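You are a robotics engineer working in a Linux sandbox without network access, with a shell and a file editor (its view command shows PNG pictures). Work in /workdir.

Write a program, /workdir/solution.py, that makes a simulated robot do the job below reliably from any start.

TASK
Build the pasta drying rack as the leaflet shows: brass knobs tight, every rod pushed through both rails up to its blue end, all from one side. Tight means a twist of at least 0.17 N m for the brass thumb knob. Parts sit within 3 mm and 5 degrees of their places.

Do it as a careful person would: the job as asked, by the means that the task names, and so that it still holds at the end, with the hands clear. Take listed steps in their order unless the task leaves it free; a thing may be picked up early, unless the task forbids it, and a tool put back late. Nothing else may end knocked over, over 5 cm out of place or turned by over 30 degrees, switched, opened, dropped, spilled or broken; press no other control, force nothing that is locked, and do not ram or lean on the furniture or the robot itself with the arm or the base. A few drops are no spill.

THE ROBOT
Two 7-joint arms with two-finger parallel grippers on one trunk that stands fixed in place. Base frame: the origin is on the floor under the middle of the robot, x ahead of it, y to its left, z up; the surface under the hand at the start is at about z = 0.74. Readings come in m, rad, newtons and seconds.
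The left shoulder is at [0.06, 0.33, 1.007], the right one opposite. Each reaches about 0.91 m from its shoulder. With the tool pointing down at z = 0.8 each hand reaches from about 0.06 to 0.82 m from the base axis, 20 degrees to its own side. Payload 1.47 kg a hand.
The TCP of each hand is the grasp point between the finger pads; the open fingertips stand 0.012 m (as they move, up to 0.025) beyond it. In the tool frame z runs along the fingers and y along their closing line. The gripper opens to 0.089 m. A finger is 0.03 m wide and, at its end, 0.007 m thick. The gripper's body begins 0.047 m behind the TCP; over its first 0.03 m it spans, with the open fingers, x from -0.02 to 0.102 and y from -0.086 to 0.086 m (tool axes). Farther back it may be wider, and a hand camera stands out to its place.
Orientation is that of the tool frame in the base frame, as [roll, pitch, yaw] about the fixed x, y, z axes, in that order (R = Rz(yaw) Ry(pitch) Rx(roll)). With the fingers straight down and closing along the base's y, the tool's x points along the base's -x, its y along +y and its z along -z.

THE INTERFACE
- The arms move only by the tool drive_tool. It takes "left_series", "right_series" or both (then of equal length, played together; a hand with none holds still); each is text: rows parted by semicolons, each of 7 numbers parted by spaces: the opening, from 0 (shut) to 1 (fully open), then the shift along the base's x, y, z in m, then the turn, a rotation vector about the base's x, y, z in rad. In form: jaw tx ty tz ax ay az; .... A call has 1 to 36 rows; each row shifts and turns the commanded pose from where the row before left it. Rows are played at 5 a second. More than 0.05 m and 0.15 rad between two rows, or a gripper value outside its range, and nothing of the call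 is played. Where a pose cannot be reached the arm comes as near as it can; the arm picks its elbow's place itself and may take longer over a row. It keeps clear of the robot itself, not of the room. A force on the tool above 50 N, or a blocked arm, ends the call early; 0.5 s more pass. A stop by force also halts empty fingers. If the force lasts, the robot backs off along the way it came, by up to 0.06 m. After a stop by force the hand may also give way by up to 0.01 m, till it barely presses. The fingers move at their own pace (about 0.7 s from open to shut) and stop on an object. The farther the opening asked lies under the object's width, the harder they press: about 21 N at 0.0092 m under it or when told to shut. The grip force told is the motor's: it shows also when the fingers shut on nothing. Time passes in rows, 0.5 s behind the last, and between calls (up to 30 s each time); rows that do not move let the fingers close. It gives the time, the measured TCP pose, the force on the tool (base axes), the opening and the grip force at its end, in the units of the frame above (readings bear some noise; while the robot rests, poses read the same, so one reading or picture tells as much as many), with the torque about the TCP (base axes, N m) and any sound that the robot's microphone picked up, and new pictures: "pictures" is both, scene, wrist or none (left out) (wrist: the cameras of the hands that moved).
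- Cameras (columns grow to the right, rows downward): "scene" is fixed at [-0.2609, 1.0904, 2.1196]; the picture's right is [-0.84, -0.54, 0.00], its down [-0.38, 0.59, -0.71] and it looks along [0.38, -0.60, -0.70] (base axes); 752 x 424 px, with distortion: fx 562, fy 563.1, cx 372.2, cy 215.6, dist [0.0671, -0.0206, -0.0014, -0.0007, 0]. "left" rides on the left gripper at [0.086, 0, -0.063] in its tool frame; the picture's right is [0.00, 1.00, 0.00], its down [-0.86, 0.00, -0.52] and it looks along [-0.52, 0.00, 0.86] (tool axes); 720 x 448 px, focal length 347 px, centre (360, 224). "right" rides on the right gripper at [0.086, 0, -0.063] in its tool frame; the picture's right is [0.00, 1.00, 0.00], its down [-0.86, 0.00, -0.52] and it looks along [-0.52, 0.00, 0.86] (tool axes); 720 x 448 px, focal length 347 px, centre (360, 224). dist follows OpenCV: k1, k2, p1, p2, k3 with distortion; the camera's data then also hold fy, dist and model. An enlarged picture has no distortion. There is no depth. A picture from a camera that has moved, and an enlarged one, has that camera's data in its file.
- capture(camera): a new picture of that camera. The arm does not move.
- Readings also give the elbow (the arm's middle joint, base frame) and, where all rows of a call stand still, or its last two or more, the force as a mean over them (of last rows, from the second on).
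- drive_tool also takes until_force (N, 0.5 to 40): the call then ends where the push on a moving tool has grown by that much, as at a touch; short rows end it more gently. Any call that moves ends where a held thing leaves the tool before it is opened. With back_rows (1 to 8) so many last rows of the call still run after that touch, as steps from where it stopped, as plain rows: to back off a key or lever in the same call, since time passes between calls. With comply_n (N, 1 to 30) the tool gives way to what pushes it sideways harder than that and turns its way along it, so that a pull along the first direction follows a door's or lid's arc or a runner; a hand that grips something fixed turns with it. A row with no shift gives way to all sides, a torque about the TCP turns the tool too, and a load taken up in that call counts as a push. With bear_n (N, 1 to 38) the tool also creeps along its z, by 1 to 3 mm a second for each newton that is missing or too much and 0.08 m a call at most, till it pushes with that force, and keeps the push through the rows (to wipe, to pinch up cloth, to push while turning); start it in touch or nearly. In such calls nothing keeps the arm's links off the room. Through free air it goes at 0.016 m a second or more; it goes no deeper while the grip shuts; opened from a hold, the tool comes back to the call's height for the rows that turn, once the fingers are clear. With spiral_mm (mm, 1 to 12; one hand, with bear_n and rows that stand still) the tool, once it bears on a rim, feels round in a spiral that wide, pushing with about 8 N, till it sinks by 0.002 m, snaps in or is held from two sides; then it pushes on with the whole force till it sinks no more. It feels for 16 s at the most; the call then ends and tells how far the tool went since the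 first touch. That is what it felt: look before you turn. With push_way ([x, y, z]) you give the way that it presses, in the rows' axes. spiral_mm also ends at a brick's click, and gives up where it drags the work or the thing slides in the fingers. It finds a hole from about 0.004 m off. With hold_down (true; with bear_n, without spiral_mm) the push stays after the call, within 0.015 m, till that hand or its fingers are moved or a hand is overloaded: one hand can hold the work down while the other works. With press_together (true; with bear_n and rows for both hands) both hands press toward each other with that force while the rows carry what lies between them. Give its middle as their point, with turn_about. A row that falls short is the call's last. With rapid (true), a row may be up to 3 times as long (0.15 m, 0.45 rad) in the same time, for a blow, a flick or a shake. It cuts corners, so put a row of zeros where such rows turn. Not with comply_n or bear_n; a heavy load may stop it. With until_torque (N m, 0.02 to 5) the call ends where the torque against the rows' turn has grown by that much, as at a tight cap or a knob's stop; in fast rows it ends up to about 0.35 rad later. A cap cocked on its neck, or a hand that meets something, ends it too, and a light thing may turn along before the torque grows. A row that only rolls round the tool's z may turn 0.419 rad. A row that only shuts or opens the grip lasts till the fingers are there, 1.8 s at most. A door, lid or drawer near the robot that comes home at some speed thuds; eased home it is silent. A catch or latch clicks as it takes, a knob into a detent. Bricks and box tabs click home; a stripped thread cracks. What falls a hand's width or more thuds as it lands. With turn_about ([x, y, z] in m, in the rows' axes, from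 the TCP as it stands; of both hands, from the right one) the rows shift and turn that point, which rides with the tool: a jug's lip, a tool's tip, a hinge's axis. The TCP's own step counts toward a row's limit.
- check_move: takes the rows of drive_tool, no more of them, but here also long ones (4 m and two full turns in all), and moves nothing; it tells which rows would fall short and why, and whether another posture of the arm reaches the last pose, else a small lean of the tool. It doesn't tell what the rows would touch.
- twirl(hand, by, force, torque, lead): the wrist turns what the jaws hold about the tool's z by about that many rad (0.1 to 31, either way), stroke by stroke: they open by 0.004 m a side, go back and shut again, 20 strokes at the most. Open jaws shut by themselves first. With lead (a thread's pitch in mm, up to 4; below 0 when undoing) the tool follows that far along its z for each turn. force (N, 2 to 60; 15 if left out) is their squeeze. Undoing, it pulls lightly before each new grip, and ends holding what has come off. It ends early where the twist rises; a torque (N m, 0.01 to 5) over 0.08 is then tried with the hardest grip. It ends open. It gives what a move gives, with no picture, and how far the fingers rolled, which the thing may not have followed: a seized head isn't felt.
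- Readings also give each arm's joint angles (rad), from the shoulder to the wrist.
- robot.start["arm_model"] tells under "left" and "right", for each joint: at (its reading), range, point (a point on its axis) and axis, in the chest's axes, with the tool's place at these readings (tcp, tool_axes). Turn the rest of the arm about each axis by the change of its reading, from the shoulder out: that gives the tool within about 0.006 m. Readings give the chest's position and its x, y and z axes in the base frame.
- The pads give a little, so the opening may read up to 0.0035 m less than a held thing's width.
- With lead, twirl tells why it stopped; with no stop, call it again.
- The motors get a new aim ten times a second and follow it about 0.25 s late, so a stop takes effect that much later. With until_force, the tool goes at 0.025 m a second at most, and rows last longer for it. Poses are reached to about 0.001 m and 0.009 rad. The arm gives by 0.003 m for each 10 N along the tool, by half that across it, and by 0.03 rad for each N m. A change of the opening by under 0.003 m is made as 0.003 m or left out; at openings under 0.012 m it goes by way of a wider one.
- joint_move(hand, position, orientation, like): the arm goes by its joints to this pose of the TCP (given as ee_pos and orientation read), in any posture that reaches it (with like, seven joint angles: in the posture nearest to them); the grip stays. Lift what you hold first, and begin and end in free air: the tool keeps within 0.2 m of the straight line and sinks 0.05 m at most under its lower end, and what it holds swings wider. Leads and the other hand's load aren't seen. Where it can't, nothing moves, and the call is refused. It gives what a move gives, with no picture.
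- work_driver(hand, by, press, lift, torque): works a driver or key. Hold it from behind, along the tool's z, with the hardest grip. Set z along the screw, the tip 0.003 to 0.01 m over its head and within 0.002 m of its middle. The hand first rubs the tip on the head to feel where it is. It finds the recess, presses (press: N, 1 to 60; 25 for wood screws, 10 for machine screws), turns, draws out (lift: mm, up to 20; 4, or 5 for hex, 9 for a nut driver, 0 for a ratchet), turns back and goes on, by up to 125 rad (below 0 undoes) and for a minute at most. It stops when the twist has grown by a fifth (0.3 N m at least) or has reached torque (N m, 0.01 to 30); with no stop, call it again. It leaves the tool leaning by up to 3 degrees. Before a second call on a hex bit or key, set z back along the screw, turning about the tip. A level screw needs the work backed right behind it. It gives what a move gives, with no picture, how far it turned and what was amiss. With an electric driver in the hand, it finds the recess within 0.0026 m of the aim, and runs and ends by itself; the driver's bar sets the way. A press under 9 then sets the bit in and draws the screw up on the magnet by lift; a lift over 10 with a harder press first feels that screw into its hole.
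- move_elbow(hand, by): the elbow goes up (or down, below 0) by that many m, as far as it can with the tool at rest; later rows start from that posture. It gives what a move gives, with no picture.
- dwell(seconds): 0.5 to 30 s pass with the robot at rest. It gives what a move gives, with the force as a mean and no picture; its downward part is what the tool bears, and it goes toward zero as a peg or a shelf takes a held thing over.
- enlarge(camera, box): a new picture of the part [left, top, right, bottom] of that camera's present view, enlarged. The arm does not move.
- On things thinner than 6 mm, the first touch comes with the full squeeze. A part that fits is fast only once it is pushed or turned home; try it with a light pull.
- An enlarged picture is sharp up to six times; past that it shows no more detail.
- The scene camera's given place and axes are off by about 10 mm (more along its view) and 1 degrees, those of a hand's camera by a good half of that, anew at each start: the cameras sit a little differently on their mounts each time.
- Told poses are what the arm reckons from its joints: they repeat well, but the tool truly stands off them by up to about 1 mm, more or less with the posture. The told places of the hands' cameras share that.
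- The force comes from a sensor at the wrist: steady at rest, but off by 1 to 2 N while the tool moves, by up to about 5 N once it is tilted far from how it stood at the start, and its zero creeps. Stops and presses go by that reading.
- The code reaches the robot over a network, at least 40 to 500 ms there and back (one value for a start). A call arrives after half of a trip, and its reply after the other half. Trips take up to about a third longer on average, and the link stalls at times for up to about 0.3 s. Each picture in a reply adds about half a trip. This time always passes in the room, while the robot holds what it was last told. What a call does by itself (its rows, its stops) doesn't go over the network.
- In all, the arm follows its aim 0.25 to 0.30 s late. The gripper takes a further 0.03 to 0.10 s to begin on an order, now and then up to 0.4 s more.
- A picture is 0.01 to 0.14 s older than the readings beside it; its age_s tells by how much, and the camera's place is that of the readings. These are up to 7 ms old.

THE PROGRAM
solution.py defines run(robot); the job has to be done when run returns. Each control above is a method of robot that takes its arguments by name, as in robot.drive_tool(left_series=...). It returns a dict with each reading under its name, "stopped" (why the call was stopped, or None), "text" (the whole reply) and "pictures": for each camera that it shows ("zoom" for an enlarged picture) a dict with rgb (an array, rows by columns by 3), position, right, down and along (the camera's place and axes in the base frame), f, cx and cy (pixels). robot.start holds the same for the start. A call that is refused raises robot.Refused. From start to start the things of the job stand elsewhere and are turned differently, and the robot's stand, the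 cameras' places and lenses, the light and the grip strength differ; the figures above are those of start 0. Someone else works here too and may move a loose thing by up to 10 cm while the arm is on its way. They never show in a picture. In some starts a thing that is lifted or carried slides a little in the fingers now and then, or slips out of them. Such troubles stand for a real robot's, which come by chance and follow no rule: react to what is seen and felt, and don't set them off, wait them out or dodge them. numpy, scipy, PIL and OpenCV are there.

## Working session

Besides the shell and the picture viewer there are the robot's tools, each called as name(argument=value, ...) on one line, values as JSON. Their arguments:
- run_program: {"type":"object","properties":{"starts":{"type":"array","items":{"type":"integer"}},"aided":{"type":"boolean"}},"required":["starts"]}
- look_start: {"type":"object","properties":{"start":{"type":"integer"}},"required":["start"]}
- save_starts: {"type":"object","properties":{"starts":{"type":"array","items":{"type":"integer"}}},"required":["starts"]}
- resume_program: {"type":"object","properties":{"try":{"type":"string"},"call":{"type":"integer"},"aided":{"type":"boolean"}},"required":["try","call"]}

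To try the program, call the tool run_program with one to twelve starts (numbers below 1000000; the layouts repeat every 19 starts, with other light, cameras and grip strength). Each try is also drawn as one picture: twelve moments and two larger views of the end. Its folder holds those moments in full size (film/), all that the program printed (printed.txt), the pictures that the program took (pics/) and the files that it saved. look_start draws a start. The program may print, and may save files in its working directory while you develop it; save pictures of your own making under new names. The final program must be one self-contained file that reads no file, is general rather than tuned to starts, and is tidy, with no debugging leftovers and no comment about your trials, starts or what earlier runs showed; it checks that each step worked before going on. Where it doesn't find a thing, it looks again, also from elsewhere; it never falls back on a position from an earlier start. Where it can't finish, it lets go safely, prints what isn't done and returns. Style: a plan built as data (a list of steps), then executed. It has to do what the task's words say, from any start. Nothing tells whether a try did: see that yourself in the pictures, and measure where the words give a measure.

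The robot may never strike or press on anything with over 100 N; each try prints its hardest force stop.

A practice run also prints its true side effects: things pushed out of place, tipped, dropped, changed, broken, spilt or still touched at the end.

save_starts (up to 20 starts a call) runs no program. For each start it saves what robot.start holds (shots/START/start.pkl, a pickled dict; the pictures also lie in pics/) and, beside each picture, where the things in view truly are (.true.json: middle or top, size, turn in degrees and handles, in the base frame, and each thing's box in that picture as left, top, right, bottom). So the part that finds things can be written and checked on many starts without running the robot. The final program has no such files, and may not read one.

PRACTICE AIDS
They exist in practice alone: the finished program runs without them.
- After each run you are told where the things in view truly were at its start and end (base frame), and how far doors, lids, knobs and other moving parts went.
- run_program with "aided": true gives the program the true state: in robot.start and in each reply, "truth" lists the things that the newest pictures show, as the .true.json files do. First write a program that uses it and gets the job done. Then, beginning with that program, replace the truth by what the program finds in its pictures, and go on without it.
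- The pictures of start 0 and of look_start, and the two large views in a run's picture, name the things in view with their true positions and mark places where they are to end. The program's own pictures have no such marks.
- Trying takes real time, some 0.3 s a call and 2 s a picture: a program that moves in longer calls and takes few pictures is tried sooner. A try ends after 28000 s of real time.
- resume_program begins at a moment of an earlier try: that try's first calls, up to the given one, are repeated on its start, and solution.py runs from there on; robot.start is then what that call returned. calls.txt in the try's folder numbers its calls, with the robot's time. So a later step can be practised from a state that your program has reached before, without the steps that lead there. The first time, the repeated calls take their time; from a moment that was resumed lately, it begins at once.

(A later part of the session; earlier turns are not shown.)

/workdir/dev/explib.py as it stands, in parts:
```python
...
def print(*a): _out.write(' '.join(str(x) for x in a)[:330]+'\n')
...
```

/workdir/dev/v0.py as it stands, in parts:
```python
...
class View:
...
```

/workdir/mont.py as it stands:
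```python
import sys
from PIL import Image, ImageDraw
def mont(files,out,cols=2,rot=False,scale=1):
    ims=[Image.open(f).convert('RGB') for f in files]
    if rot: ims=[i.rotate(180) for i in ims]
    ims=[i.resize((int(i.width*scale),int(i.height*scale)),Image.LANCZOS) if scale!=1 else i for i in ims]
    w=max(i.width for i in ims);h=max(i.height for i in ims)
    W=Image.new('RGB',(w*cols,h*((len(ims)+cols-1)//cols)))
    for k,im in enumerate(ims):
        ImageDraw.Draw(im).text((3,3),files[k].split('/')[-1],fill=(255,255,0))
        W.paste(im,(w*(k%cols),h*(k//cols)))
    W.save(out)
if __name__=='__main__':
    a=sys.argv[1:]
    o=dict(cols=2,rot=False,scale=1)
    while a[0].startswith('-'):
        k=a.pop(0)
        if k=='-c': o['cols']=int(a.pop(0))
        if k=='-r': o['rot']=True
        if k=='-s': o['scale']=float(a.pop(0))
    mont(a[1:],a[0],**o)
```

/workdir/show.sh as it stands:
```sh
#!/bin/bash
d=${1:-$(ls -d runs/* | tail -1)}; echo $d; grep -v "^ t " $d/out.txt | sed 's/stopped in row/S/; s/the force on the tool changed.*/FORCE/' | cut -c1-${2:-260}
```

```bash
cd /workdir && ./show.sh "" 300
```

```text
runs/012_start0
jm t 234.1 r [0.4005, -0.3798, 1.0003] err [ 50.7  68.5 -49.6] [ 142. -548. 1594.] F [-0.1, 0.2, -0.3] T [0.01, -0.03, -0.01] gap 0.0889 0.0 stop None
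[-0.386, -0.511, -0.059, 2.496, 0.52, 1.173, 0.864]
look pre t 237.4 r [0.3267, -0.4087, 0.823] err [-0.3  0.3  0.6] [1. 1. 2.] F [-0.2, 0.0, -0.3] T [0.03, -0.05, -0.01] gap 0.0296 0.1 stop None
at t 238.7 r [0.3399, -0.409, 0.7743] err [-0.1  0.   0.2] [3. 1. 2.] F [-0.1, -0.1, -0.1] T [0.03, -0.03, 0.0] gap 0.0296 0.1 stop None
grip t 239.9 r [0.3396, -0.409, 0.7741] err [-0.4  0.   0. ] [1. 3. 3.] F [-0.6, 0.0, 0.1] T [-0.02, -0.04, 0.0] gap 0.0161 21.2 stop None
look rodgrip t 240.9 r [0.3396, -0.409, 0.7741] err [-0.4  0.   0. ] [1. 3. 3.] F [-0.3, 0.0, 0.0] T [-0.01, 0.0, 0.02] gap 0.0161 20.8 stop None
   TRUTH [([0.343, -0.287, 0.759], -180.0, 90), ([0.386, -0.287, 0.759], 180.0, 90), ([0.426, -0.287, 0.759], 0.0, 90), ([0.47, -0.287, 0.759], 180.0, 90), ([0.51, -0.287, 0.759], 0.0, 90), ([0.554, -0.287, 0.759], 180.0, 90), ([0.596, -0.287, 0.759], 180.0, 90)]
lift t 241.9 r [0.3316, -0.4088, 0.8032] err [-0.6  0.2  0.2] [0. 1. 0.] F [-0.1, 0.0, -0.2] T [0.01, -0.03, -0.01] gap 0.0161 20.9 stop None
up t 243.1 r [0.3193, -0.409, 0.9208] err [-0.7  0.  -0.2] [0. 1. 0.] F [0.1, 0.1, -0.2] T [0.0, -0.01, 0.01] gap 0.0161 20.6 stop None
look hover t 247.2 r [0.5113, -0.3595, 0.9208] err [ 0.3  0.  -0.3] [ 0. -2.  2.] F [-0.3, 0.0, -0.3] T [0.0, -0.05, -0.02] gap 0.0161 20.9 stop None
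   TRUTH [([0.545, -0.242, 0.906], 167.0, 90), ([0.386, -0.287, 0.759], 180.0, 90), ([0.426, -0.287, 0.759], 0.0, 90), ([0.47, -0.287, 0.759], 180.0, 90), ([0.51, -0.287, 0.759], 0.0, 90), ([0.554, -0.287, 0.759], 180.0, 90), ([0.596, -0.287, 0.759], 180.0, 90)]
[-0.253, -0.138, 0.044, 2.431, 0.709, 0.7, 1.028]
in t 249.5 r [0.5202, -0.3201, 0.9213] err [-0.5  0.6  0.2] [-2. -2. -0.] F [-0.2, 0.1, -0.5] T [-0.05, -0.05, -0.05] gap 0.0161 21.0 stop None
   to go 0.18150227122906556
in t 255.7 r [0.5542, -0.1827, 0.921] err [-0.4  2.2 -0.1] [-2. -2.  2.] F [-0.3, 0.3, -0.3] T [-0.05, -0.07, -0.05] gap 0.0161 21.0 stop None
   to go 0.03995844429779071
in t 257.4 r [0.5615, -0.1534, 0.9208] err [-0.4  2.4 -0.3] [-2. -2.  2.] F [-0.5, 0.1, -0.2] T [-0.01, -0.07, -0.03] gap 0.0161 20.9 stop None
   to go 0.009762756517154761
in t 258.7 r [0.5658, -0.1369, 0.921] err [-0.2  2.4 -0.1] [-2. -2.  2.] F [-0.6, -0.2, -0.3] T [-0.06, -0.08, -0.04] gap 0.0161 21.2 stop None
   to go -0.007287479321452525
look seated t 259.7 r [0.5658, -0.137, 0.9211] err [-0.2  2.3  0. ] [-2. -2.  2.] F [-0.6, -0.4, -0.6] T [0.01, -0.08, -0.02] gap 0.0161 21.0 stop None
   TRUTH [([0.6, -0.02, 0.906], 166.0, 90), ([0.386, -0.287, 0.759], 180.0, 90), ([0.554, -0.287, 0.759], 180.0, 90), ([0.596, -0.287, 0.759], 180.0, 90)]
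   TRUTH [([0.504, -0.007, 0.754], -104.0, 0)]
open t 260.7 r [0.5659, -0.1371, 0.9212] err [-0.1  2.2  0.1] [-2. -2.  2.] F [-0.3, -0.4, -0.1] T [0.01, -0.07, -0.02] gap 0.0237 0.1 stop None
look after t 263.9 r [0.5361, -0.2534, 0.9913] err [-0.8  2.3  0.2] [-2. -2.  2.] F [-0.5, 0.3, -0.3] T [-0.01, -0.08, -0.04] gap 0.0237 0.0 stop None
   TRUTH [([0.598, -0.026, 0.905], 166.0, 90), ([0.386, -0.287, 0.759], 180.0, 90), ([0.426, -0.287, 0.759], 0.0, 90), ([0.47, -0.287, 0.759], 180.0, 90), ([0.51, -0.287, 0.759], 0.0, 90), ([0.554, -0.287, 0.759], 180.0, 90), ([0.596, -0.287, 0.759], 180.0, 90)]
look pre t 267.6 r [0.5783, -0.4069, 0.8225] err [-0.7  2.1  0.1] [-2.  2.  1.] F [-0.2, 0.0, -0.3] T [0.03, -0.05, -0.01] gap 0.0296 0.1 stop None
at t 268.8 r [0.5913, -0.4074, 0.7742] err [-0.7  1.6  0.1] [0. 2. 1.] F [-0.1, 0.0, 0.0] T [0.02, -0.03, -0.01] gap 0.0296 0.0 stop None
grip t 269.8 r [0.5912, -0.4071, 0.774] err [-0.8  1.9 -0.1] [0. 2. 1.] F [-0.6, 0.1, -0.2] T [0.04, -0.05, 0.0] gap 0.0161 20.9 stop None
look rodgrip t 270.8 r [0.5912, -0.4071, 0.774] err [-0.8  1.9 -0.1] [0. 2. 1.] F [-0.8, 0.1, -0.3] T [0.04, -0.07, -0.01] gap 0.0161 21.1 stop None
   TRUTH [([0.598, -0.026, 0.905], 166.0, 90), ([0.386, -0.287, 0.759], 180.0, 90), ([0.47, -0.287, 0.759], 180.0, 90), ([0.51, -0.287, 0.759], 0.0, 90), ([0.554, -0.287, 0.759], 180.0, 90), ([0.596, -0.288, 0.759], -180.0, 90)]
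lift t 271.8 r [0.5832, -0.4071, 0.8027] err [-1.   1.9 -0.3] [-2.  1. -1.] F [-0.2, 0.2, -0.5] T [0.0, -0.04, -0.02] gap 0.0161 21.5 stop None
up t 273.0 r [0.5708, -0.4068, 0.9209] err [-1.2  2.2 -0.1] [-2.  2. -0.] F [-0.1, 0.1, -0.7] T [0.03, -0.04, -0.02] gap 0.0161 20.5 stop None
look hover t 275.3 r [0.4794, -0.3494, 0.921] err [-0.5  2.4 -0.1] [ 0. -2.  6.] F [-0.3, 0.2, -0.2] T [-0.03, -0.04, -0.03] gap 0.0161 20.8 stop None
   TRUTH [([0.598, -0.026, 0.905], 166.0, 90), ([0.386, -0.287, 0.759], 180.0, 90), ([0.426, -0.287, 0.759], 0.0, 90), ([0.47, -0.287, 0.759], 180.0, 90), ([0.51, -0.287, 0.759], 0.0, 90), ([0.554, -0.287, 0.759], 180.0, 90), ([0.512, -0.234, 0.906], 166.0, 90)]
[-0.201, -0.251, 0.002, 2.545, 0.703, 0.695, 1.037]
in t 277.6 r [0.4892, -0.3104, 0.9209] err [-0.4  2.6 -0.2] [ 0. -2.  4.] F [-0.5, 0.2, 0.0] T [-0.06, -0.07, -0.08] gap 0.0161 20.9 stop None
   to go 0.17960695982349728
in t 283.8 r [0.5223, -0.1733, 0.9208] err [-1.3  3.8 -0.3] [ 0. -4.  4.] F [-0.3, 0.0, -0.2] T [0.0, -0.09, -0.05] gap 0.0161 20.9 stop None
   to go 0.03857237048646437
in t 285.6 r [0.5298, -0.1439, 0.9213] err [-1.   4.1  0.2] [ 0. -4.  4.] F [-0.1, 0.1, -0.2] T [-0.02, -0.08, -0.08] gap 0.0161 21.3 stop None
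   to go 0.008231179831887928
in t 286.8 r [0.5342, -0.1275, 0.9212] err [-0.8  4.1  0.1] [ 0. -2.  2.] F [-0.2, -1.6, -0.1] T [-0.03, -0.08, -0.04] gap 0.0161 20.7 stop None
   to go -0.008746282105199453
look seated t 287.8 r [0.5339, -0.1272, 0.9213] err [-1.1  4.4  0.2] [ 0. -2.  2.] F [-0.5, -1.1, 0.4] T [-0.03, -0.07, -0.04] gap 0.0161 20.9 stop None
   TRUTH [([0.598, -0.022, 0.906], 167.0, 90), ([0.386, -0.287, 0.759], 180.0, 90), ([0.567, -0.012, 0.906], 166.0, 90)]
   TRUTH [([0.504, -0.007, 0.754], -104.0, 0)]
open t 288.8 r [0.5339, -0.1275, 0.9214] err [-1.1  4.1  0.3] [ 0. -2.  2.] F [-0.5, -0.9, 0.2] T [-0.04, -0.07, -0.04] gap 0.0237 0.1 stop None
look after t 292.0 r [0.5047, -0.2439, 0.9913] err [-1.2  4.1  0.2] [ 0. -2.  2.] F [0.0, 0.5, -0.4] T [-0.03, -0.02, -0.03] gap 0.0239 0.0 stop None
   TRUTH [([0.598, -0.026, 0.905], 166.0, 90), ([0.386, -0.287, 0.759], 180.0, 90), ([0.426, -0.287, 0.759], 0.0, 90), ([0.47, -0.287, 0.759], 180.0, 90), ([0.51, -0.287, 0.759], 0.0, 90), ([0.554, -0.287, 0.759], 180.0, 90), ([0.566, -0.018, 0.905], 166.0, 90)]
look pre t 296.0 r [0.3679, -0.4042, 0.8231] err [-1.1  4.8  0.7] [-2.  2. -0.] F [-0.3, 0.0, -0.4] T [0.04, -0.06, -0.02] gap 0.0289 0.1 stop None
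at t 297.2 r [0.3813, -0.4047, 0.7747] err [-0.7  4.3  0.6] [-2.  2.  2.] F [0.2, 0.2, -0.3] T [0.0, 0.02, 0.0] gap 0.0289 0.0 stop None
grip t 298.2 r [0.381, -0.4045, 0.7745] err [-1.   4.5  0.4] [-2.  2.  2.] F [-0.1, 0.0, -0.2] T [0.02, -0.02, 0.0] gap 0.0161 21.1 stop None
look rodgrip t 299.2 r [0.381, -0.4045, 0.7745] err [-1.   4.5  0.4] [-2.  2. -0.] F [-0.2, 0.1, -0.2] T [0.0, -0.04, -0.01] gap 0.0161 20.6 stop None
   TRUTH [([0.598, -0.026, 0.905], 166.0, 90), ([0.386, -0.288, 0.759], 180.0, 90), ([0.426, -0.287, 0.759], 0.0, 90), ([0.47, -0.287, 0.759], 180.0, 90), ([0.51, -0.287, 0.759], 0.0, 90), ([0.554, -0.287, 0.759], 180.0, 90), ([0.566, -0.018, 0.905], 166.0, 90)]
lift t 300.4 r [0.373, -0.4042, 0.8037] err [-1.2  4.8  0.7] [-2.  2.  1.] F [-0.1, 0.0, -0.5] T [0.03, -0.04, -0.01] gap 0.0161 20.6 stop None
up t 301.6 r [0.3612, -0.4053, 0.9214] err [-0.8  3.7  0.4] [-2.  2. -0.] F [-0.2, 0.0, -0.8] T [0.04, -0.06, -0.02] gap 0.0161 20.7 stop None
look hover t 305.3 r [0.448, -0.3397, 0.9208] err [-0.9  4.3 -0.3] [ 3.  0. -2.] F [-0.4, 0.3, -0.3] T [-0.03, -0.06, -0.04] gap 0.0161 20.5 stop None
   TRUTH [([0.598, -0.026, 0.905], 166.0, 90), ([0.481, -0.227, 0.906], 165.0, 90), ([0.426, -0.287, 0.759], 0.0, 90), ([0.47, -0.287, 0.759], 180.0, 90), ([0.51, -0.287, 0.759], 0.0, 90), ([0.554, -0.287, 0.759], 180.0, 90), ([0.566, -0.018, 0.905], 166.0, 90)]
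[-0.176, -0.372, -0.016, 2.653, 0.684, 0.696, 1.07]
in t 307.6 r [0.4576, -0.3006, 0.9212] err [-1.   4.6  0.1] [ 3.  0. -1.] F [-0.5, 0.2, -0.5] T [-0.01, -0.08, -0.04] gap 0.0161 21.6 stop None
   to go 0.17776008947044336
in t 313.8 r [0.4915, -0.1627, 0.921] err [-1.   6.7 -0.1] [ 1. -0. -1.] F [-0.4, 0.3, -0.1] T [-0.03, -0.1, -0.06] gap 0.0161 20.7 stop None
   to go 0.03575542106834168
in t 315.5 r [0.4984, -0.1335, 0.9211] err [-1.4  6.8  0. ] [ 1. -0. -2.] F [-0.2, 0.2, -0.4] T [-0.04, -0.09, -0.1] gap 0.0161 20.6 stop None
   to go 0.005753722143259884
in t 316.8 r [0.5027, -0.1181, 0.9217] err [-1.2  5.7  0.6] [ 0. -1. -5.] F [-0.4, -2.3, 0.0] T [-0.11, -0.03, -0.05] gap 0.0161 21.0 stop None
   to go -0.01022932787975325
look seated t 317.8 r [0.5025, -0.1177, 0.9217] err [-1.4  6.1  0.6] [ 0. -0. -2.] F [-0.6, -2.1, -0.3] T [-0.07, -0.06, -0.05] gap 0.0161 20.3 stop None
   TRUTH [([0.598, -0.02, 0.906], 167.0, 90), ([0.536, -0.005, 0.906], 166.0, 90), ([0.567, -0.013, 0.906], 167.0, 90)]
   TRUTH [([0.504, -0.007, 0.754], -104.0, 0)]
open t 318.8 r [0.5028, -0.118, 0.9224] err [-1.1  5.8  1.3] [ 0. -0. -2.] F [-0.6, -2.5, 0.8] T [-0.03, -0.07, -0.02] gap 0.0237 0.1 stop None
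look after t 321.9 r [0.4736, -0.2341, 0.9917] err [-1.2  6.1  0.6] [ 0. -0. -2.] F [-0.3, 0.5, -0.4] T [-0.03, -0.06, -0.05] gap 0.0239 0.1 stop None
   TRUTH [([0.598, -0.026, 0.905], 166.0, 90), ([0.536, -0.01, 0.905], 166.0, 90), ([0.426, -0.287, 0.759], 0.0, 90), ([0.47, -0.287, 0.759], 180.0, 90), ([0.51, -0.287, 0.759], 0.0, 90), ([0.554, -0.287, 0.759], 180.0, 90), ([0.566, -0.02, 0.905], 166.0, 90)]
```

```bash
cd /workdir/runs/012_start0/pics && ls *.png | tr '\n' ' ' && python3 ../../../mont.py -c 3 -s 0.75 /workdir/pics/m.png $(ls *.png | sed -n '1,6p;13,14p;18p')
```

```text
147_right.png 151_right.png 155_right.png 156_zoom.png 162_right.png 166_right.png 169_right.png 173_right.png 177_right.png 178_zoom.png 184_right.png 188_right.png 191_right.png 194_right.png 199_right.png 200_zoom.png 205_right.png 210_right.png 
```

View /workdir/pics/m.png

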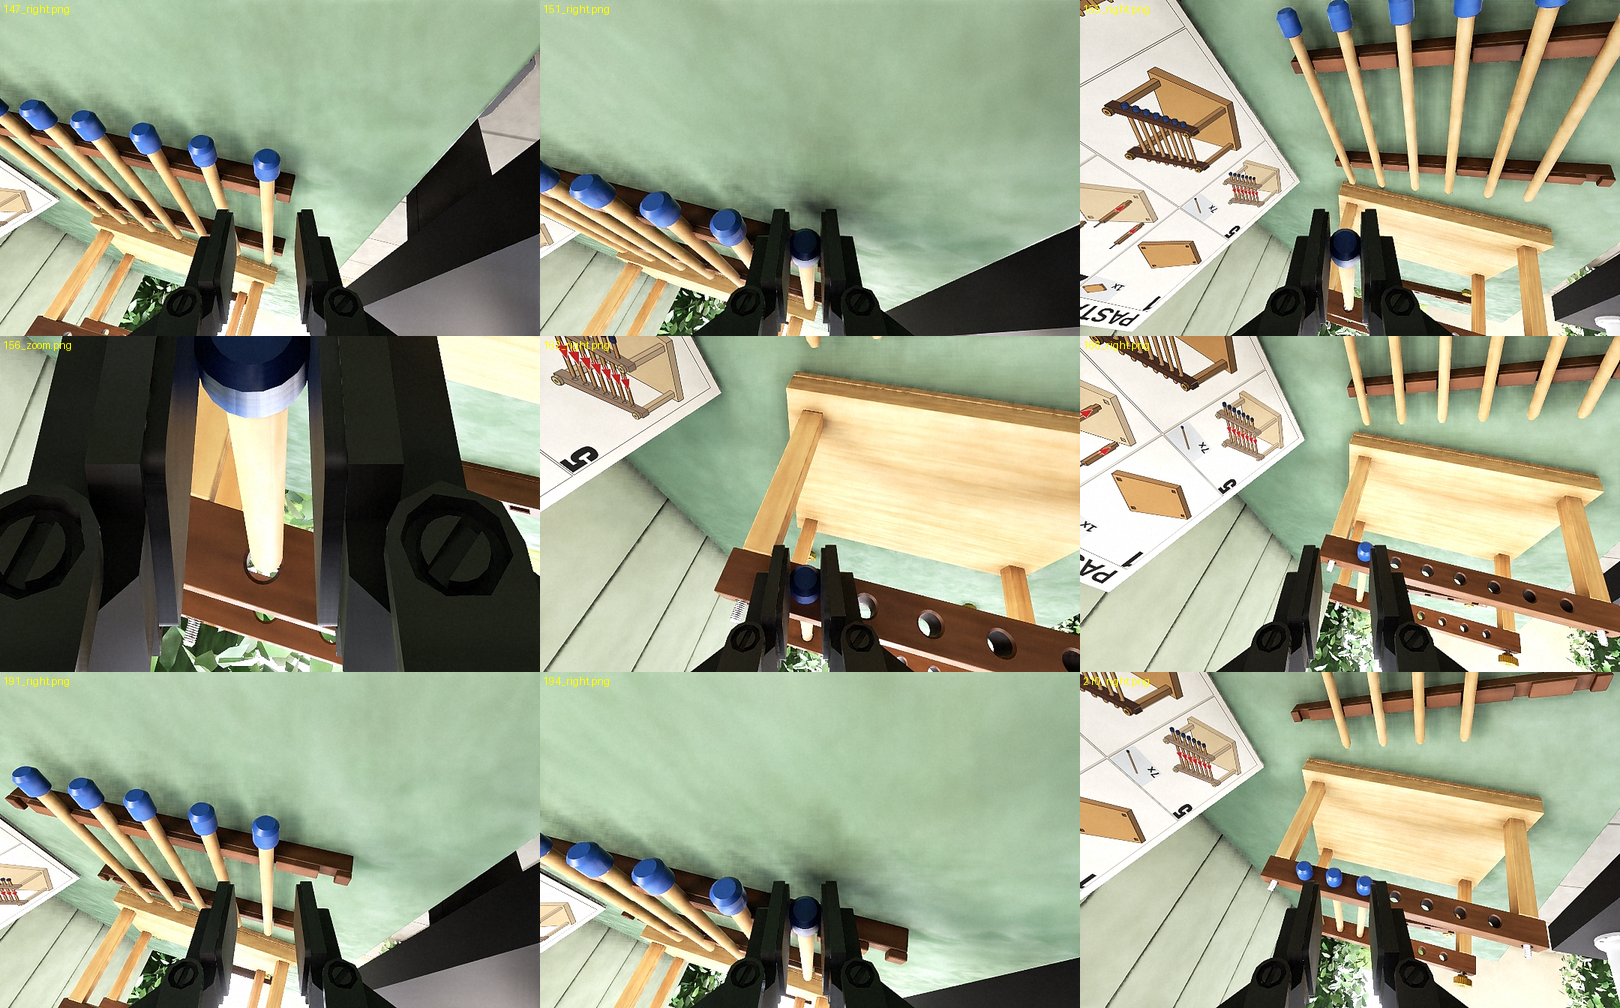

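```bash
cd /workdir && cat > dev/reach.py <<'EOF'
import numpy as np,json,pickle
from scipy.spatial.transform import Rotation as Rot
np.set_printoptions(precision=3,suppress=True,linewidth=200)
S={'l':np.array([.06,.33,1.007]),'r':np.array([.06,-.33,1.007])}
def st(h,p,z):
    d=p-.247*z-S[h];a=d@z;r=np.linalg.norm(d-a*z);return np.hypot(a,r-.076)
def zt(az,t): az,t=np.radians([az,t]);return np.array([np.cos(az)*np.sin(t),np.sin(az)*np.sin(t),-np.cos(t)])
def mint(h,ps,azs,lim=.625):
    for t in range(0,61,5):
        for az in azs:
            if all(st(h,p,zt(az,t))<=lim for p in ps): return t
    return 99
for i in range(19):
    b=[t for t in json.load(open(f'shots/{i}/pics/000_right.true.json'))['things'] if 'base' in t['name']][0]
    hd=b['yaw']+90;R=Rot.from_euler('z',hd,degrees=True)
    c=np.r_[b['centre'][:2],0]
    for pull in np.arange(0,.2,.005):
        st4=[c-[pull,0,0]+R.apply([a*.128,s*.085,0]) for a,s in((1,-1),(1,1),(-1,-1),(-1,1))]
        if all(min(st(h,p+[0,0,.97],zt(0,0)) for h in 'lr')<=.63 for p in st4): break
    up=lambda p,*zs:[p+[0,0,z] for z in zs]
    far=c+[.15/np.cos(np.radians(hd))+.02,0,.78]
    print(i,c[:2],hd,'pull',round(pull,3),'pulltilt',[mint(h,[far,far+[0,0,.06]],[hd]) for h in 'lr'],'leg',[mint('l',up(p,.888,.93),[hd,hd-90]) for p in st4],'leg high',mint('l',up(st4[0],.888,1.08),[hd,hd-90]),'rail',mint('l',up((st4[0]+st4[2])/2,.92,.98),[hd]),
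      'knob',[mint('l',up(p,.95,.98),range(-60,1,10)) for p in st4],'left twirls',[int(st('l',p+[0,0,.97],zt(0,0))<=.63) for p in st4])
for i in range(19):
    d=pickle.load(open(f'shots/{i}/start.pkl','rb'))
    import sys;sys.path.insert(0,'dev');from v0 import View
    o=[]
    for h in('left','right'):
        a,b=[View(dict(pic=d['pictures'][h],hand=h,read=d),m).tool for m in('cam','tcp')]
        o+=[(a[:3,3]-b[:3,3])*1e3,Rot.from_matrix(a[:3,:3]@b[:3,:3].T).as_rotvec()*1e3]
    if i<6: print(np.round(o,1).tolist())
print({k:v for k,v in d['pictures']['left'].items() if k!='rgb'})
EOF
python3 dev/reach.py; cat runs/012_start0/pics/155_right.json
```

```text
0 [ 0.504 -0.007] -14.0 pull 0.0 pulltilt [5, 5] leg [10, 0, 0, 0] leg high 25 rail 0 knob [15, 0, 0, 0] left twirls [0, 1, 1, 1]
1 [ 0.437 -0.077] 6.0 pull 0.0 pulltilt [0, 0] leg [10, 0, 0, 0] leg high 25 rail 0 knob [10, 0, 0, 0] left twirls [0, 1, 1, 1]
2 [ 0.532 -0.046] 7.0 pull 0.0 pulltilt [15, 5] leg [25, 0, 0, 0] leg high 40 rail 5 knob [20, 0, 0, 0] left twirls [0, 1, 1, 1]
3 [0.569 0.012] -2.0 pull 0.015 pulltilt [15, 20] leg [20, 0, 0, 0] leg high 30 rail 0 knob [20, 5, 0, 0] left twirls [0, 1, 1, 1]
4 [0.599 0.02 ] -5.0 pull 0.05 pulltilt [20, 30] leg [15, 0, 0, 0] leg high 30 rail 0 knob [15, 5, 0, 0] left twirls [0, 1, 1, 1]
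5 [ 0.508 -0.057] -3.0 pull 0.0 pulltilt [10, 0] leg [20, 0, 0, 0] leg high 35 rail 0 knob [20, 0, 0, 0] left twirls [0, 1, 1, 1]
6 [0.496 0.035] 7.0 pull 0.0 pulltilt [0, 5] leg [5, 0, 0, 0] leg high 20 rail 0 knob [5, 0, 0, 0] left twirls [0, 1, 1, 1]
7 [0.534 0.036] -5.0 pull 0.0 pulltilt [5, 15] leg [10, 0, 0, 0] leg high 25 rail 0 knob [15, 0, 0, 0] left twirls [0, 1, 1, 1]
8 [ 0.627 -0.106] -7.0 pull 0.105 pulltilt [99, 20] leg [35, 10, 0, 0] leg high 50 rail 10 knob [30, 10, 0, 0] left twirls [0, 0, 1, 1]
9 [ 0.531 -0.054] 15.0 pull 0.0 pulltilt [20, 5] leg [25, 0, 0, 0] leg high 40 rail 10 knob [20, 0, 0, 0] left twirls [0, 1, 1, 1]
10 [ 0.574 -0.033] -6.0 pull 0.05 pulltilt [25, 15] leg [20, 0, 0, 0] leg high 35 rail 0 knob [20, 5, 0, 0] left twirls [0, 1, 1, 1]
11 [ 0.604 -0.03 ] -7.0 pull 0.08 pulltilt [30, 25] leg [20, 0, 0, 0] leg high 30 rail 0 knob [20, 5, 0, 0] left twirls [0, 1, 1, 1]
12 [0.568 0.008] -13.0 pull 0.04 pulltilt [15, 25] leg [10, 0, 0, 0] leg high 25 rail 0 knob [15, 5, 0, 0] left twirls [0, 1, 1, 1]
13 [0.611 0.009] -5.0 pull 0.065 pulltilt [25, 35] leg [15, 0, 0, 0] leg high 30 rail 0 knob [20, 5, 0, 0] left twirls [0, 1, 1, 1]
14 [0.631 0.036] 1.0 pull 0.095 pulltilt [30, 45] leg [10, 0, 0, 0] leg high 25 rail 0 knob [15, 0, 0, 0] left twirls [0, 1, 1, 1]
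15 [0.611 0.089] -11.0 pull 0.07 pulltilt [20, 99] leg [5, 0, 0, 0] leg high 20 rail 0 knob [10, 0, 0, 0] left twirls [0, 1, 1, 1]
16 [ 0.435 -0.025] -3.0 pull 0.0 pulltilt [0, 0] leg [0, 0, 0, 0] leg high 15 rail 0 knob [5, 0, 0, 0] left twirls [1, 1, 1, 1]
17 [0.538 0.011] 2.0 pull 0.0 pulltilt [10, 10] leg [15, 0, 0, 0] leg high 30 rail 0 knob [15, 0, 0, 0] left twirls [0, 1, 1, 1]
18 [ 0.486 -0.044] 8.0 pull 0.0 pulltilt [5, 0] leg [15, 0, 0, 0] leg high 30 rail 0 knob [15, 0, 0, 0] left twirls [0, 1, 1, 1]
[[1.0, 1.1, -0.2], [1.6, -0.9, -0.4], [-0.7, -0.2, 0.8], [1.4, -0.9, -0.3]]
[[1.5, -0.0, -0.4], [0.3, -1.0, 1.8], [-0.6, 0.2, 0.9], [-0.5, -1.1, 0.4]]
[[0.5, -1.4, -0.3], [0.3, 0.6, -1.3], [-0.4, 0.4, 1.0], [0.1, -0.3, -1.7]]
[[0.3, -1.5, -0.0], [0.9, 0.2, 0.4], [-0.6, 0.4, 0.8], [0.6, -1.4, -1.9]]
[[-1.7, 0.4, 0.0], [0.8, 1.9, -1.1], [1.4, -0.0, -1.6], [-0.4, 1.9, 0.1]]
[[0.5, 1.2, -0.0], [-1.0, 0.5, 1.8], [-0.5, -0.2, 0.5], [-0.0, 1.8, 0.1]]
{'position': array([0.2922, 0.1038, 1.1419]), 'right': array([ 0.0016,  1.    , -0.0019]), 'down': array([ 0.8554, -0.0005,  0.5181]), 'along': array([ 0.5181, -0.0024, -0.8553]), 'f': 347.0, 'cx': 360.0, 'cy': 224.0, 'age_s': 0.024}
{"position": [0.4808, -0.4602, 0.9417], "right": [-0.9365, 0.2331, -0.2621], "down": [-0.0771, 0.5924, 0.802], "along": [0.3422, 0.7713, -0.5367], "f": 347.0, "cx": 360.0, "cy": 224.0, "age_s": 0.055}
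```

```bash
cd /workdir && df -h . | tail -1 && mkdir -p src && cat > src/a_geometry.py <<'EOF'
"""Builds the pasta drying rack: legs, rails, brass knobs and rods, in the leaflet's order.

All poses are 4 x 4 matrices in the robot's base frame, lengths are in metres and angles in degrees.
"""
from dataclasses import dataclass
from itertools import product

import cv2
import numpy as np
from scipy.ndimage import gaussian_filter1d
from scipy.optimize import least_squares
from scipy.spatial.transform import Rotation


# ---------------------------------------------------------------- poses

def frame(rotation, origin=(0, 0, 0)):
    pose = np.eye(4)
    pose[:3, :3], pose[:3, 3] = rotation, origin
    return pose


def shift(x=0.0, y=0.0, z=0.0):
    return frame(np.eye(3), (x, y, z))


def turn(x=0.0, y=0.0, z=0.0):
    return frame(cv2.Rodrigues(np.radians([x, y, z]))[0])


def nudge(six):
    """A small motion: a shift in millimetres and a rotation vector in degrees."""
    return shift(*np.asarray(six[:3]) / 1000) @ turn(*six[3:6])


def inverse(pose):
    return frame(pose[:3, :3].T, -pose[:3, :3].T @ pose[:3, 3])


def place(pose, points):
    return np.asarray(points, float) @ pose[:3, :3].T + pose[:3, 3]


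def origin(pose):
    return pose[:3, 3]


def heading(pose):
    return np.degrees(np.arctan2(pose[1, 0], pose[0, 0]))


def rotation_vector(pose):
    return Rotation.from_matrix(pose[:3, :3]).as_rotvec()


def distance(a, b):
    return np.linalg.norm(origin(a) - origin(b))


def angle(a, b):
    return np.degrees(np.linalg.norm(rotation_vector(inverse(a) @ b)))


def wrap(degrees):
    return (degrees + 180) % 360 - 180


def unit(vectors):
    return vectors / np.maximum(np.linalg.norm(vectors, axis=-1, keepdims=True), 1e-12)


def raised(pose, height):
    return shift(z=height - pose[2, 3]) @ pose


FINGERS_DOWN = turn(y=180)


def tool_pose(position, yaw, tilt=0.0):
    """Fingers down, the camera's side facing yaw + 180; a positive tilt swings the fingers toward that side."""
    return shift(*position) @ turn(z=yaw) @ turn(y=tilt) @ FINGERS_DOWN


def split_pose(pose):
    """A tool pose as position, lean from the vertical (a level rotation vector) and yaw."""
    axis = np.cross((0, 0, -1), pose[:3, 2])
    lean = unit(axis) * np.degrees(np.arctan2(np.linalg.norm(axis), -pose[2, 2]))
    return origin(pose), lean, heading(turn(*-lean) @ pose @ FINGERS_DOWN)


class Mishap(Exception):
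    """A step did not go as it should; the step is tried again."""

EOF
cat > src/b_arm.py <<'EOF'

# ---------------------------------------------------------------- arms

FULL_OPENING = 0.0889
CAMERA_MOUNT = shift(0.086, 0, -0.063) @ turn(y=-31.2) @ turn(z=90)
WRIST_LENGTH, WRIST_OFFSET = 0.247, 0.076
EASY_STRETCH, GOOD_STRETCH, FULL_STRETCH = 0.60, 0.628, 0.643     # from the shoulder to the wrist
WORKING_POSTURE = [0.3, 0.0, 0.0, 1.8, 0.0, 1.5, 0.3]


class Arm:
    """One arm: keeps track of the commanded pose, turns poses into rows and takes pictures."""

    def __init__(self, robot, side):
        self.robot, self.side = robot, side
        self.sign = 1 if side == "left" else -1
        self.shoulder = np.array([0.06, 0.33 * self.sign, robot.start["chest position"][2]])
        self.reply = robot.start
        self.mount = CAMERA_MOUNT
        self.offsets = []
        self.first_view = self.view_from(robot.start["pictures"][side])
        self.aim = self.pose()
        self.opening = self.reading("finger_gap")
        self.load = None

    def reading(self, name):
        return np.array(self.reply[f"{self.side}_{name}"])

    def pose(self):
        """The measured tool pose, freed of the readings' steady offset from the camera's data."""
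        offset = np.median(self.offsets[-15:], axis=0)
        rotation = Rotation.from_rotvec(offset[3:]) * Rotation.from_euler("xyz", self.reading("orientation"))
        return frame(rotation.as_matrix(), self.reading("ee_pos") + offset[:3])

    def view_from(self, picture):
        view = View(picture, self)
        told = frame(Rotation.from_euler("xyz", self.reading("orientation")).as_matrix())
        self.offsets.append(np.r_[origin(view.tool) - self.reading("ee_pos"),
                                  rotation_vector(view.tool @ inverse(told))])
        return view

    # What the arm can reach.

    def bearing(self, position):
        x, y, _ = position - self.shoulder
        return np.degrees(np.arctan2(y, x))

    def roll(self, pose):
        """How far the last joint stands from the middle of its range."""
        position, _, yaw = split_pose(pose)
        return wrap(yaw - self.bearing(position) - 180)

    def wrist(self, pose):
        flange = place(pose, (0, 0, -WRIST_LENGTH))
        inward = self.shoulder - flange
        return flange + WRIST_OFFSET * unit(inward - (inward @ pose[:3, 2]) * pose[:3, 2])

    def stretch(self, pose):
        return np.linalg.norm(self.wrist(pose) - self.shoulder)

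    def effort(self, pose):
        stretch, roll = self.stretch(pose), abs(self.roll(pose))
        if stretch > FULL_STRETCH or roll > 150:
            return np.inf
        return (max(0, stretch - EASY_STRETCH) / 0.022) ** 2 + 0.5 * (roll / 90) ** 4

    def within_reach(self, pose):
        """The pose, drawn toward the shoulder as far as is needed."""
        for _ in range(100):
            if self.stretch(pose) <= GOOD_STRETCH:
                break
            pose = shift(*unit((self.shoulder - origin(pose)) * (1, 1, 0)) * 0.004) @ pose
        return pose

    # Moving.

    def between(self, start, goal, step=0.048):
        """Poses from start to goal, one a row, that keep the last joint within its range."""
        (p0, lean0, _), (p1, lean1, _) = split_pose(start), split_pose(goal)
        yaw0, yaw1 = (self.bearing(origin(end)) + 180 + self.roll(end) for end in (start, goal))
        swing = np.hypot(yaw1 - yaw0, np.linalg.norm(lean1 - lean0))
        count = int(max(np.linalg.norm(p1 - p0) / step, swing / 7.5)) + 1
        return [shift(*p0 + s * (p1 - p0)) @ turn(*lean0 + s * (lean1 - lean0))
                @ tool_pose((0, 0, 0), yaw0 + s * (yaw1 - yaw0)) for s in np.arange(1, count + 1) / count]

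    def take(self, reply, touch=False):
        """Takes in the reply to a move; tells whether an expected touch ended it."""
        self.reply = reply
        stopped = reply.get("stopped")
        if stopped or "out of reach" in reply["text"]:
            self.aim = self.pose()
        if self.load and self.reading("finger_gap") < self.load.part.width - 0.005 or "left the tool" in str(stopped):
            raise Mishap("the part slipped out of the fingers")
        if "out of reach" in reply["text"]:
            raise Mishap(f"the {self.side} hand can't reach its aim")
        if stopped and not touch:
            raise Mishap(f"the {self.side} hand was stopped: {stopped}")
        return bool(stopped)

    def play(self, poses, openings=None, pictures="none", **options):
        """Plays one row for each pose; tells whether a touch ended the move."""
        openings = openings or [self.opening] * len(poses)
        for first in range(0, len(poses), 36):
            rows = []
            for pose, self.opening in zip(poses[first:first + 36], openings[first:]):
                step = np.round(origin(pose) - origin(self.aim), 4)
                twist = np.round(rotation_vector(pose @ inverse(self.aim)), 3)
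                self.aim = frame((turn(*np.degrees(twist)) @ self.aim)[:3, :3], origin(self.aim) + step)
                rows.append(" ".join(f"{v:.4f}" for v in (min(1, self.opening / FULL_OPENING), *step, *twist)))
            options[f"{self.side}_series"] = "; ".join(rows)
            reply = self.robot.drive_tool(pictures=pictures if first + 36 >= len(poses) else "none", **options)
            if self.take(reply, touch="until_force" in options or "until_torque" in options):
                return True
        return False

    def go(self, *route, step=0.048):
        poses, start = [], self.aim
        for goal in route:
            poses += self.between(start, goal, step) + [goal]
            start = goal
        self.play(poses[:-1])

    def feel(self, goal, force):
        """Moves slowly to the goal; tells whether it met that force on the way."""
        return self.play(self.between(self.aim, goal, step=0.005), until_force=force)

    def set_fingers(self, opening):
        self.play([self.aim], [opening])

    def take_posture(self, pose):
        offset = np.median(self.offsets[-15:], axis=0)
        rotation = Rotation.from_rotvec(-offset[3:]) * Rotation.from_matrix(pose[:3, :3])
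        reply = self.robot.joint_move(hand=self.side, position=list(origin(pose) - offset[:3]),
                                      orientation=list(rotation.as_euler("xyz")), like=WORKING_POSTURE)
        self.aim = pose
        self.take(reply)

    # Looking.

    def look(self):
        self.play([self.aim] * 2, pictures="wrist")
        return self.view_from(self.reply["pictures"][self.side])

    def zoom(self, view, points, margin=12):
        """An enlarged picture of the part of the present view that shows these points."""
        pixels = view.project(points)
        size = np.array(view.rgb.shape[1::-1])
        half = np.maximum(np.ptp(pixels, axis=0) / 2 + margin, 40)
        middle = (pixels.min(axis=0) + pixels.max(axis=0)) / 2
        low, high = np.clip(middle - half, 0, size - 60), np.clip(middle + half, 60, size)
        reply = self.robot.enlarge(camera=self.side, box=[int(v) for v in (*low, *high)])
        return View(reply["pictures"]["zoom"], self)

    def viewpoint(self, target, reach, attitude, row=170):
        """The tool pose, turned like attitude, that shows the target from that far in that row of the picture."""
        rotation = frame(attitude[:3, :3])
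        seen_at = place(rotation @ self.mount, unit(np.array([0, row - 224, 347.0])) * reach)
        return self.within_reach(shift(*np.asarray(target) - seen_at) @ rotation)

EOF
```

```text
/dev/vda        252G  1.7G   80G   3% /
```

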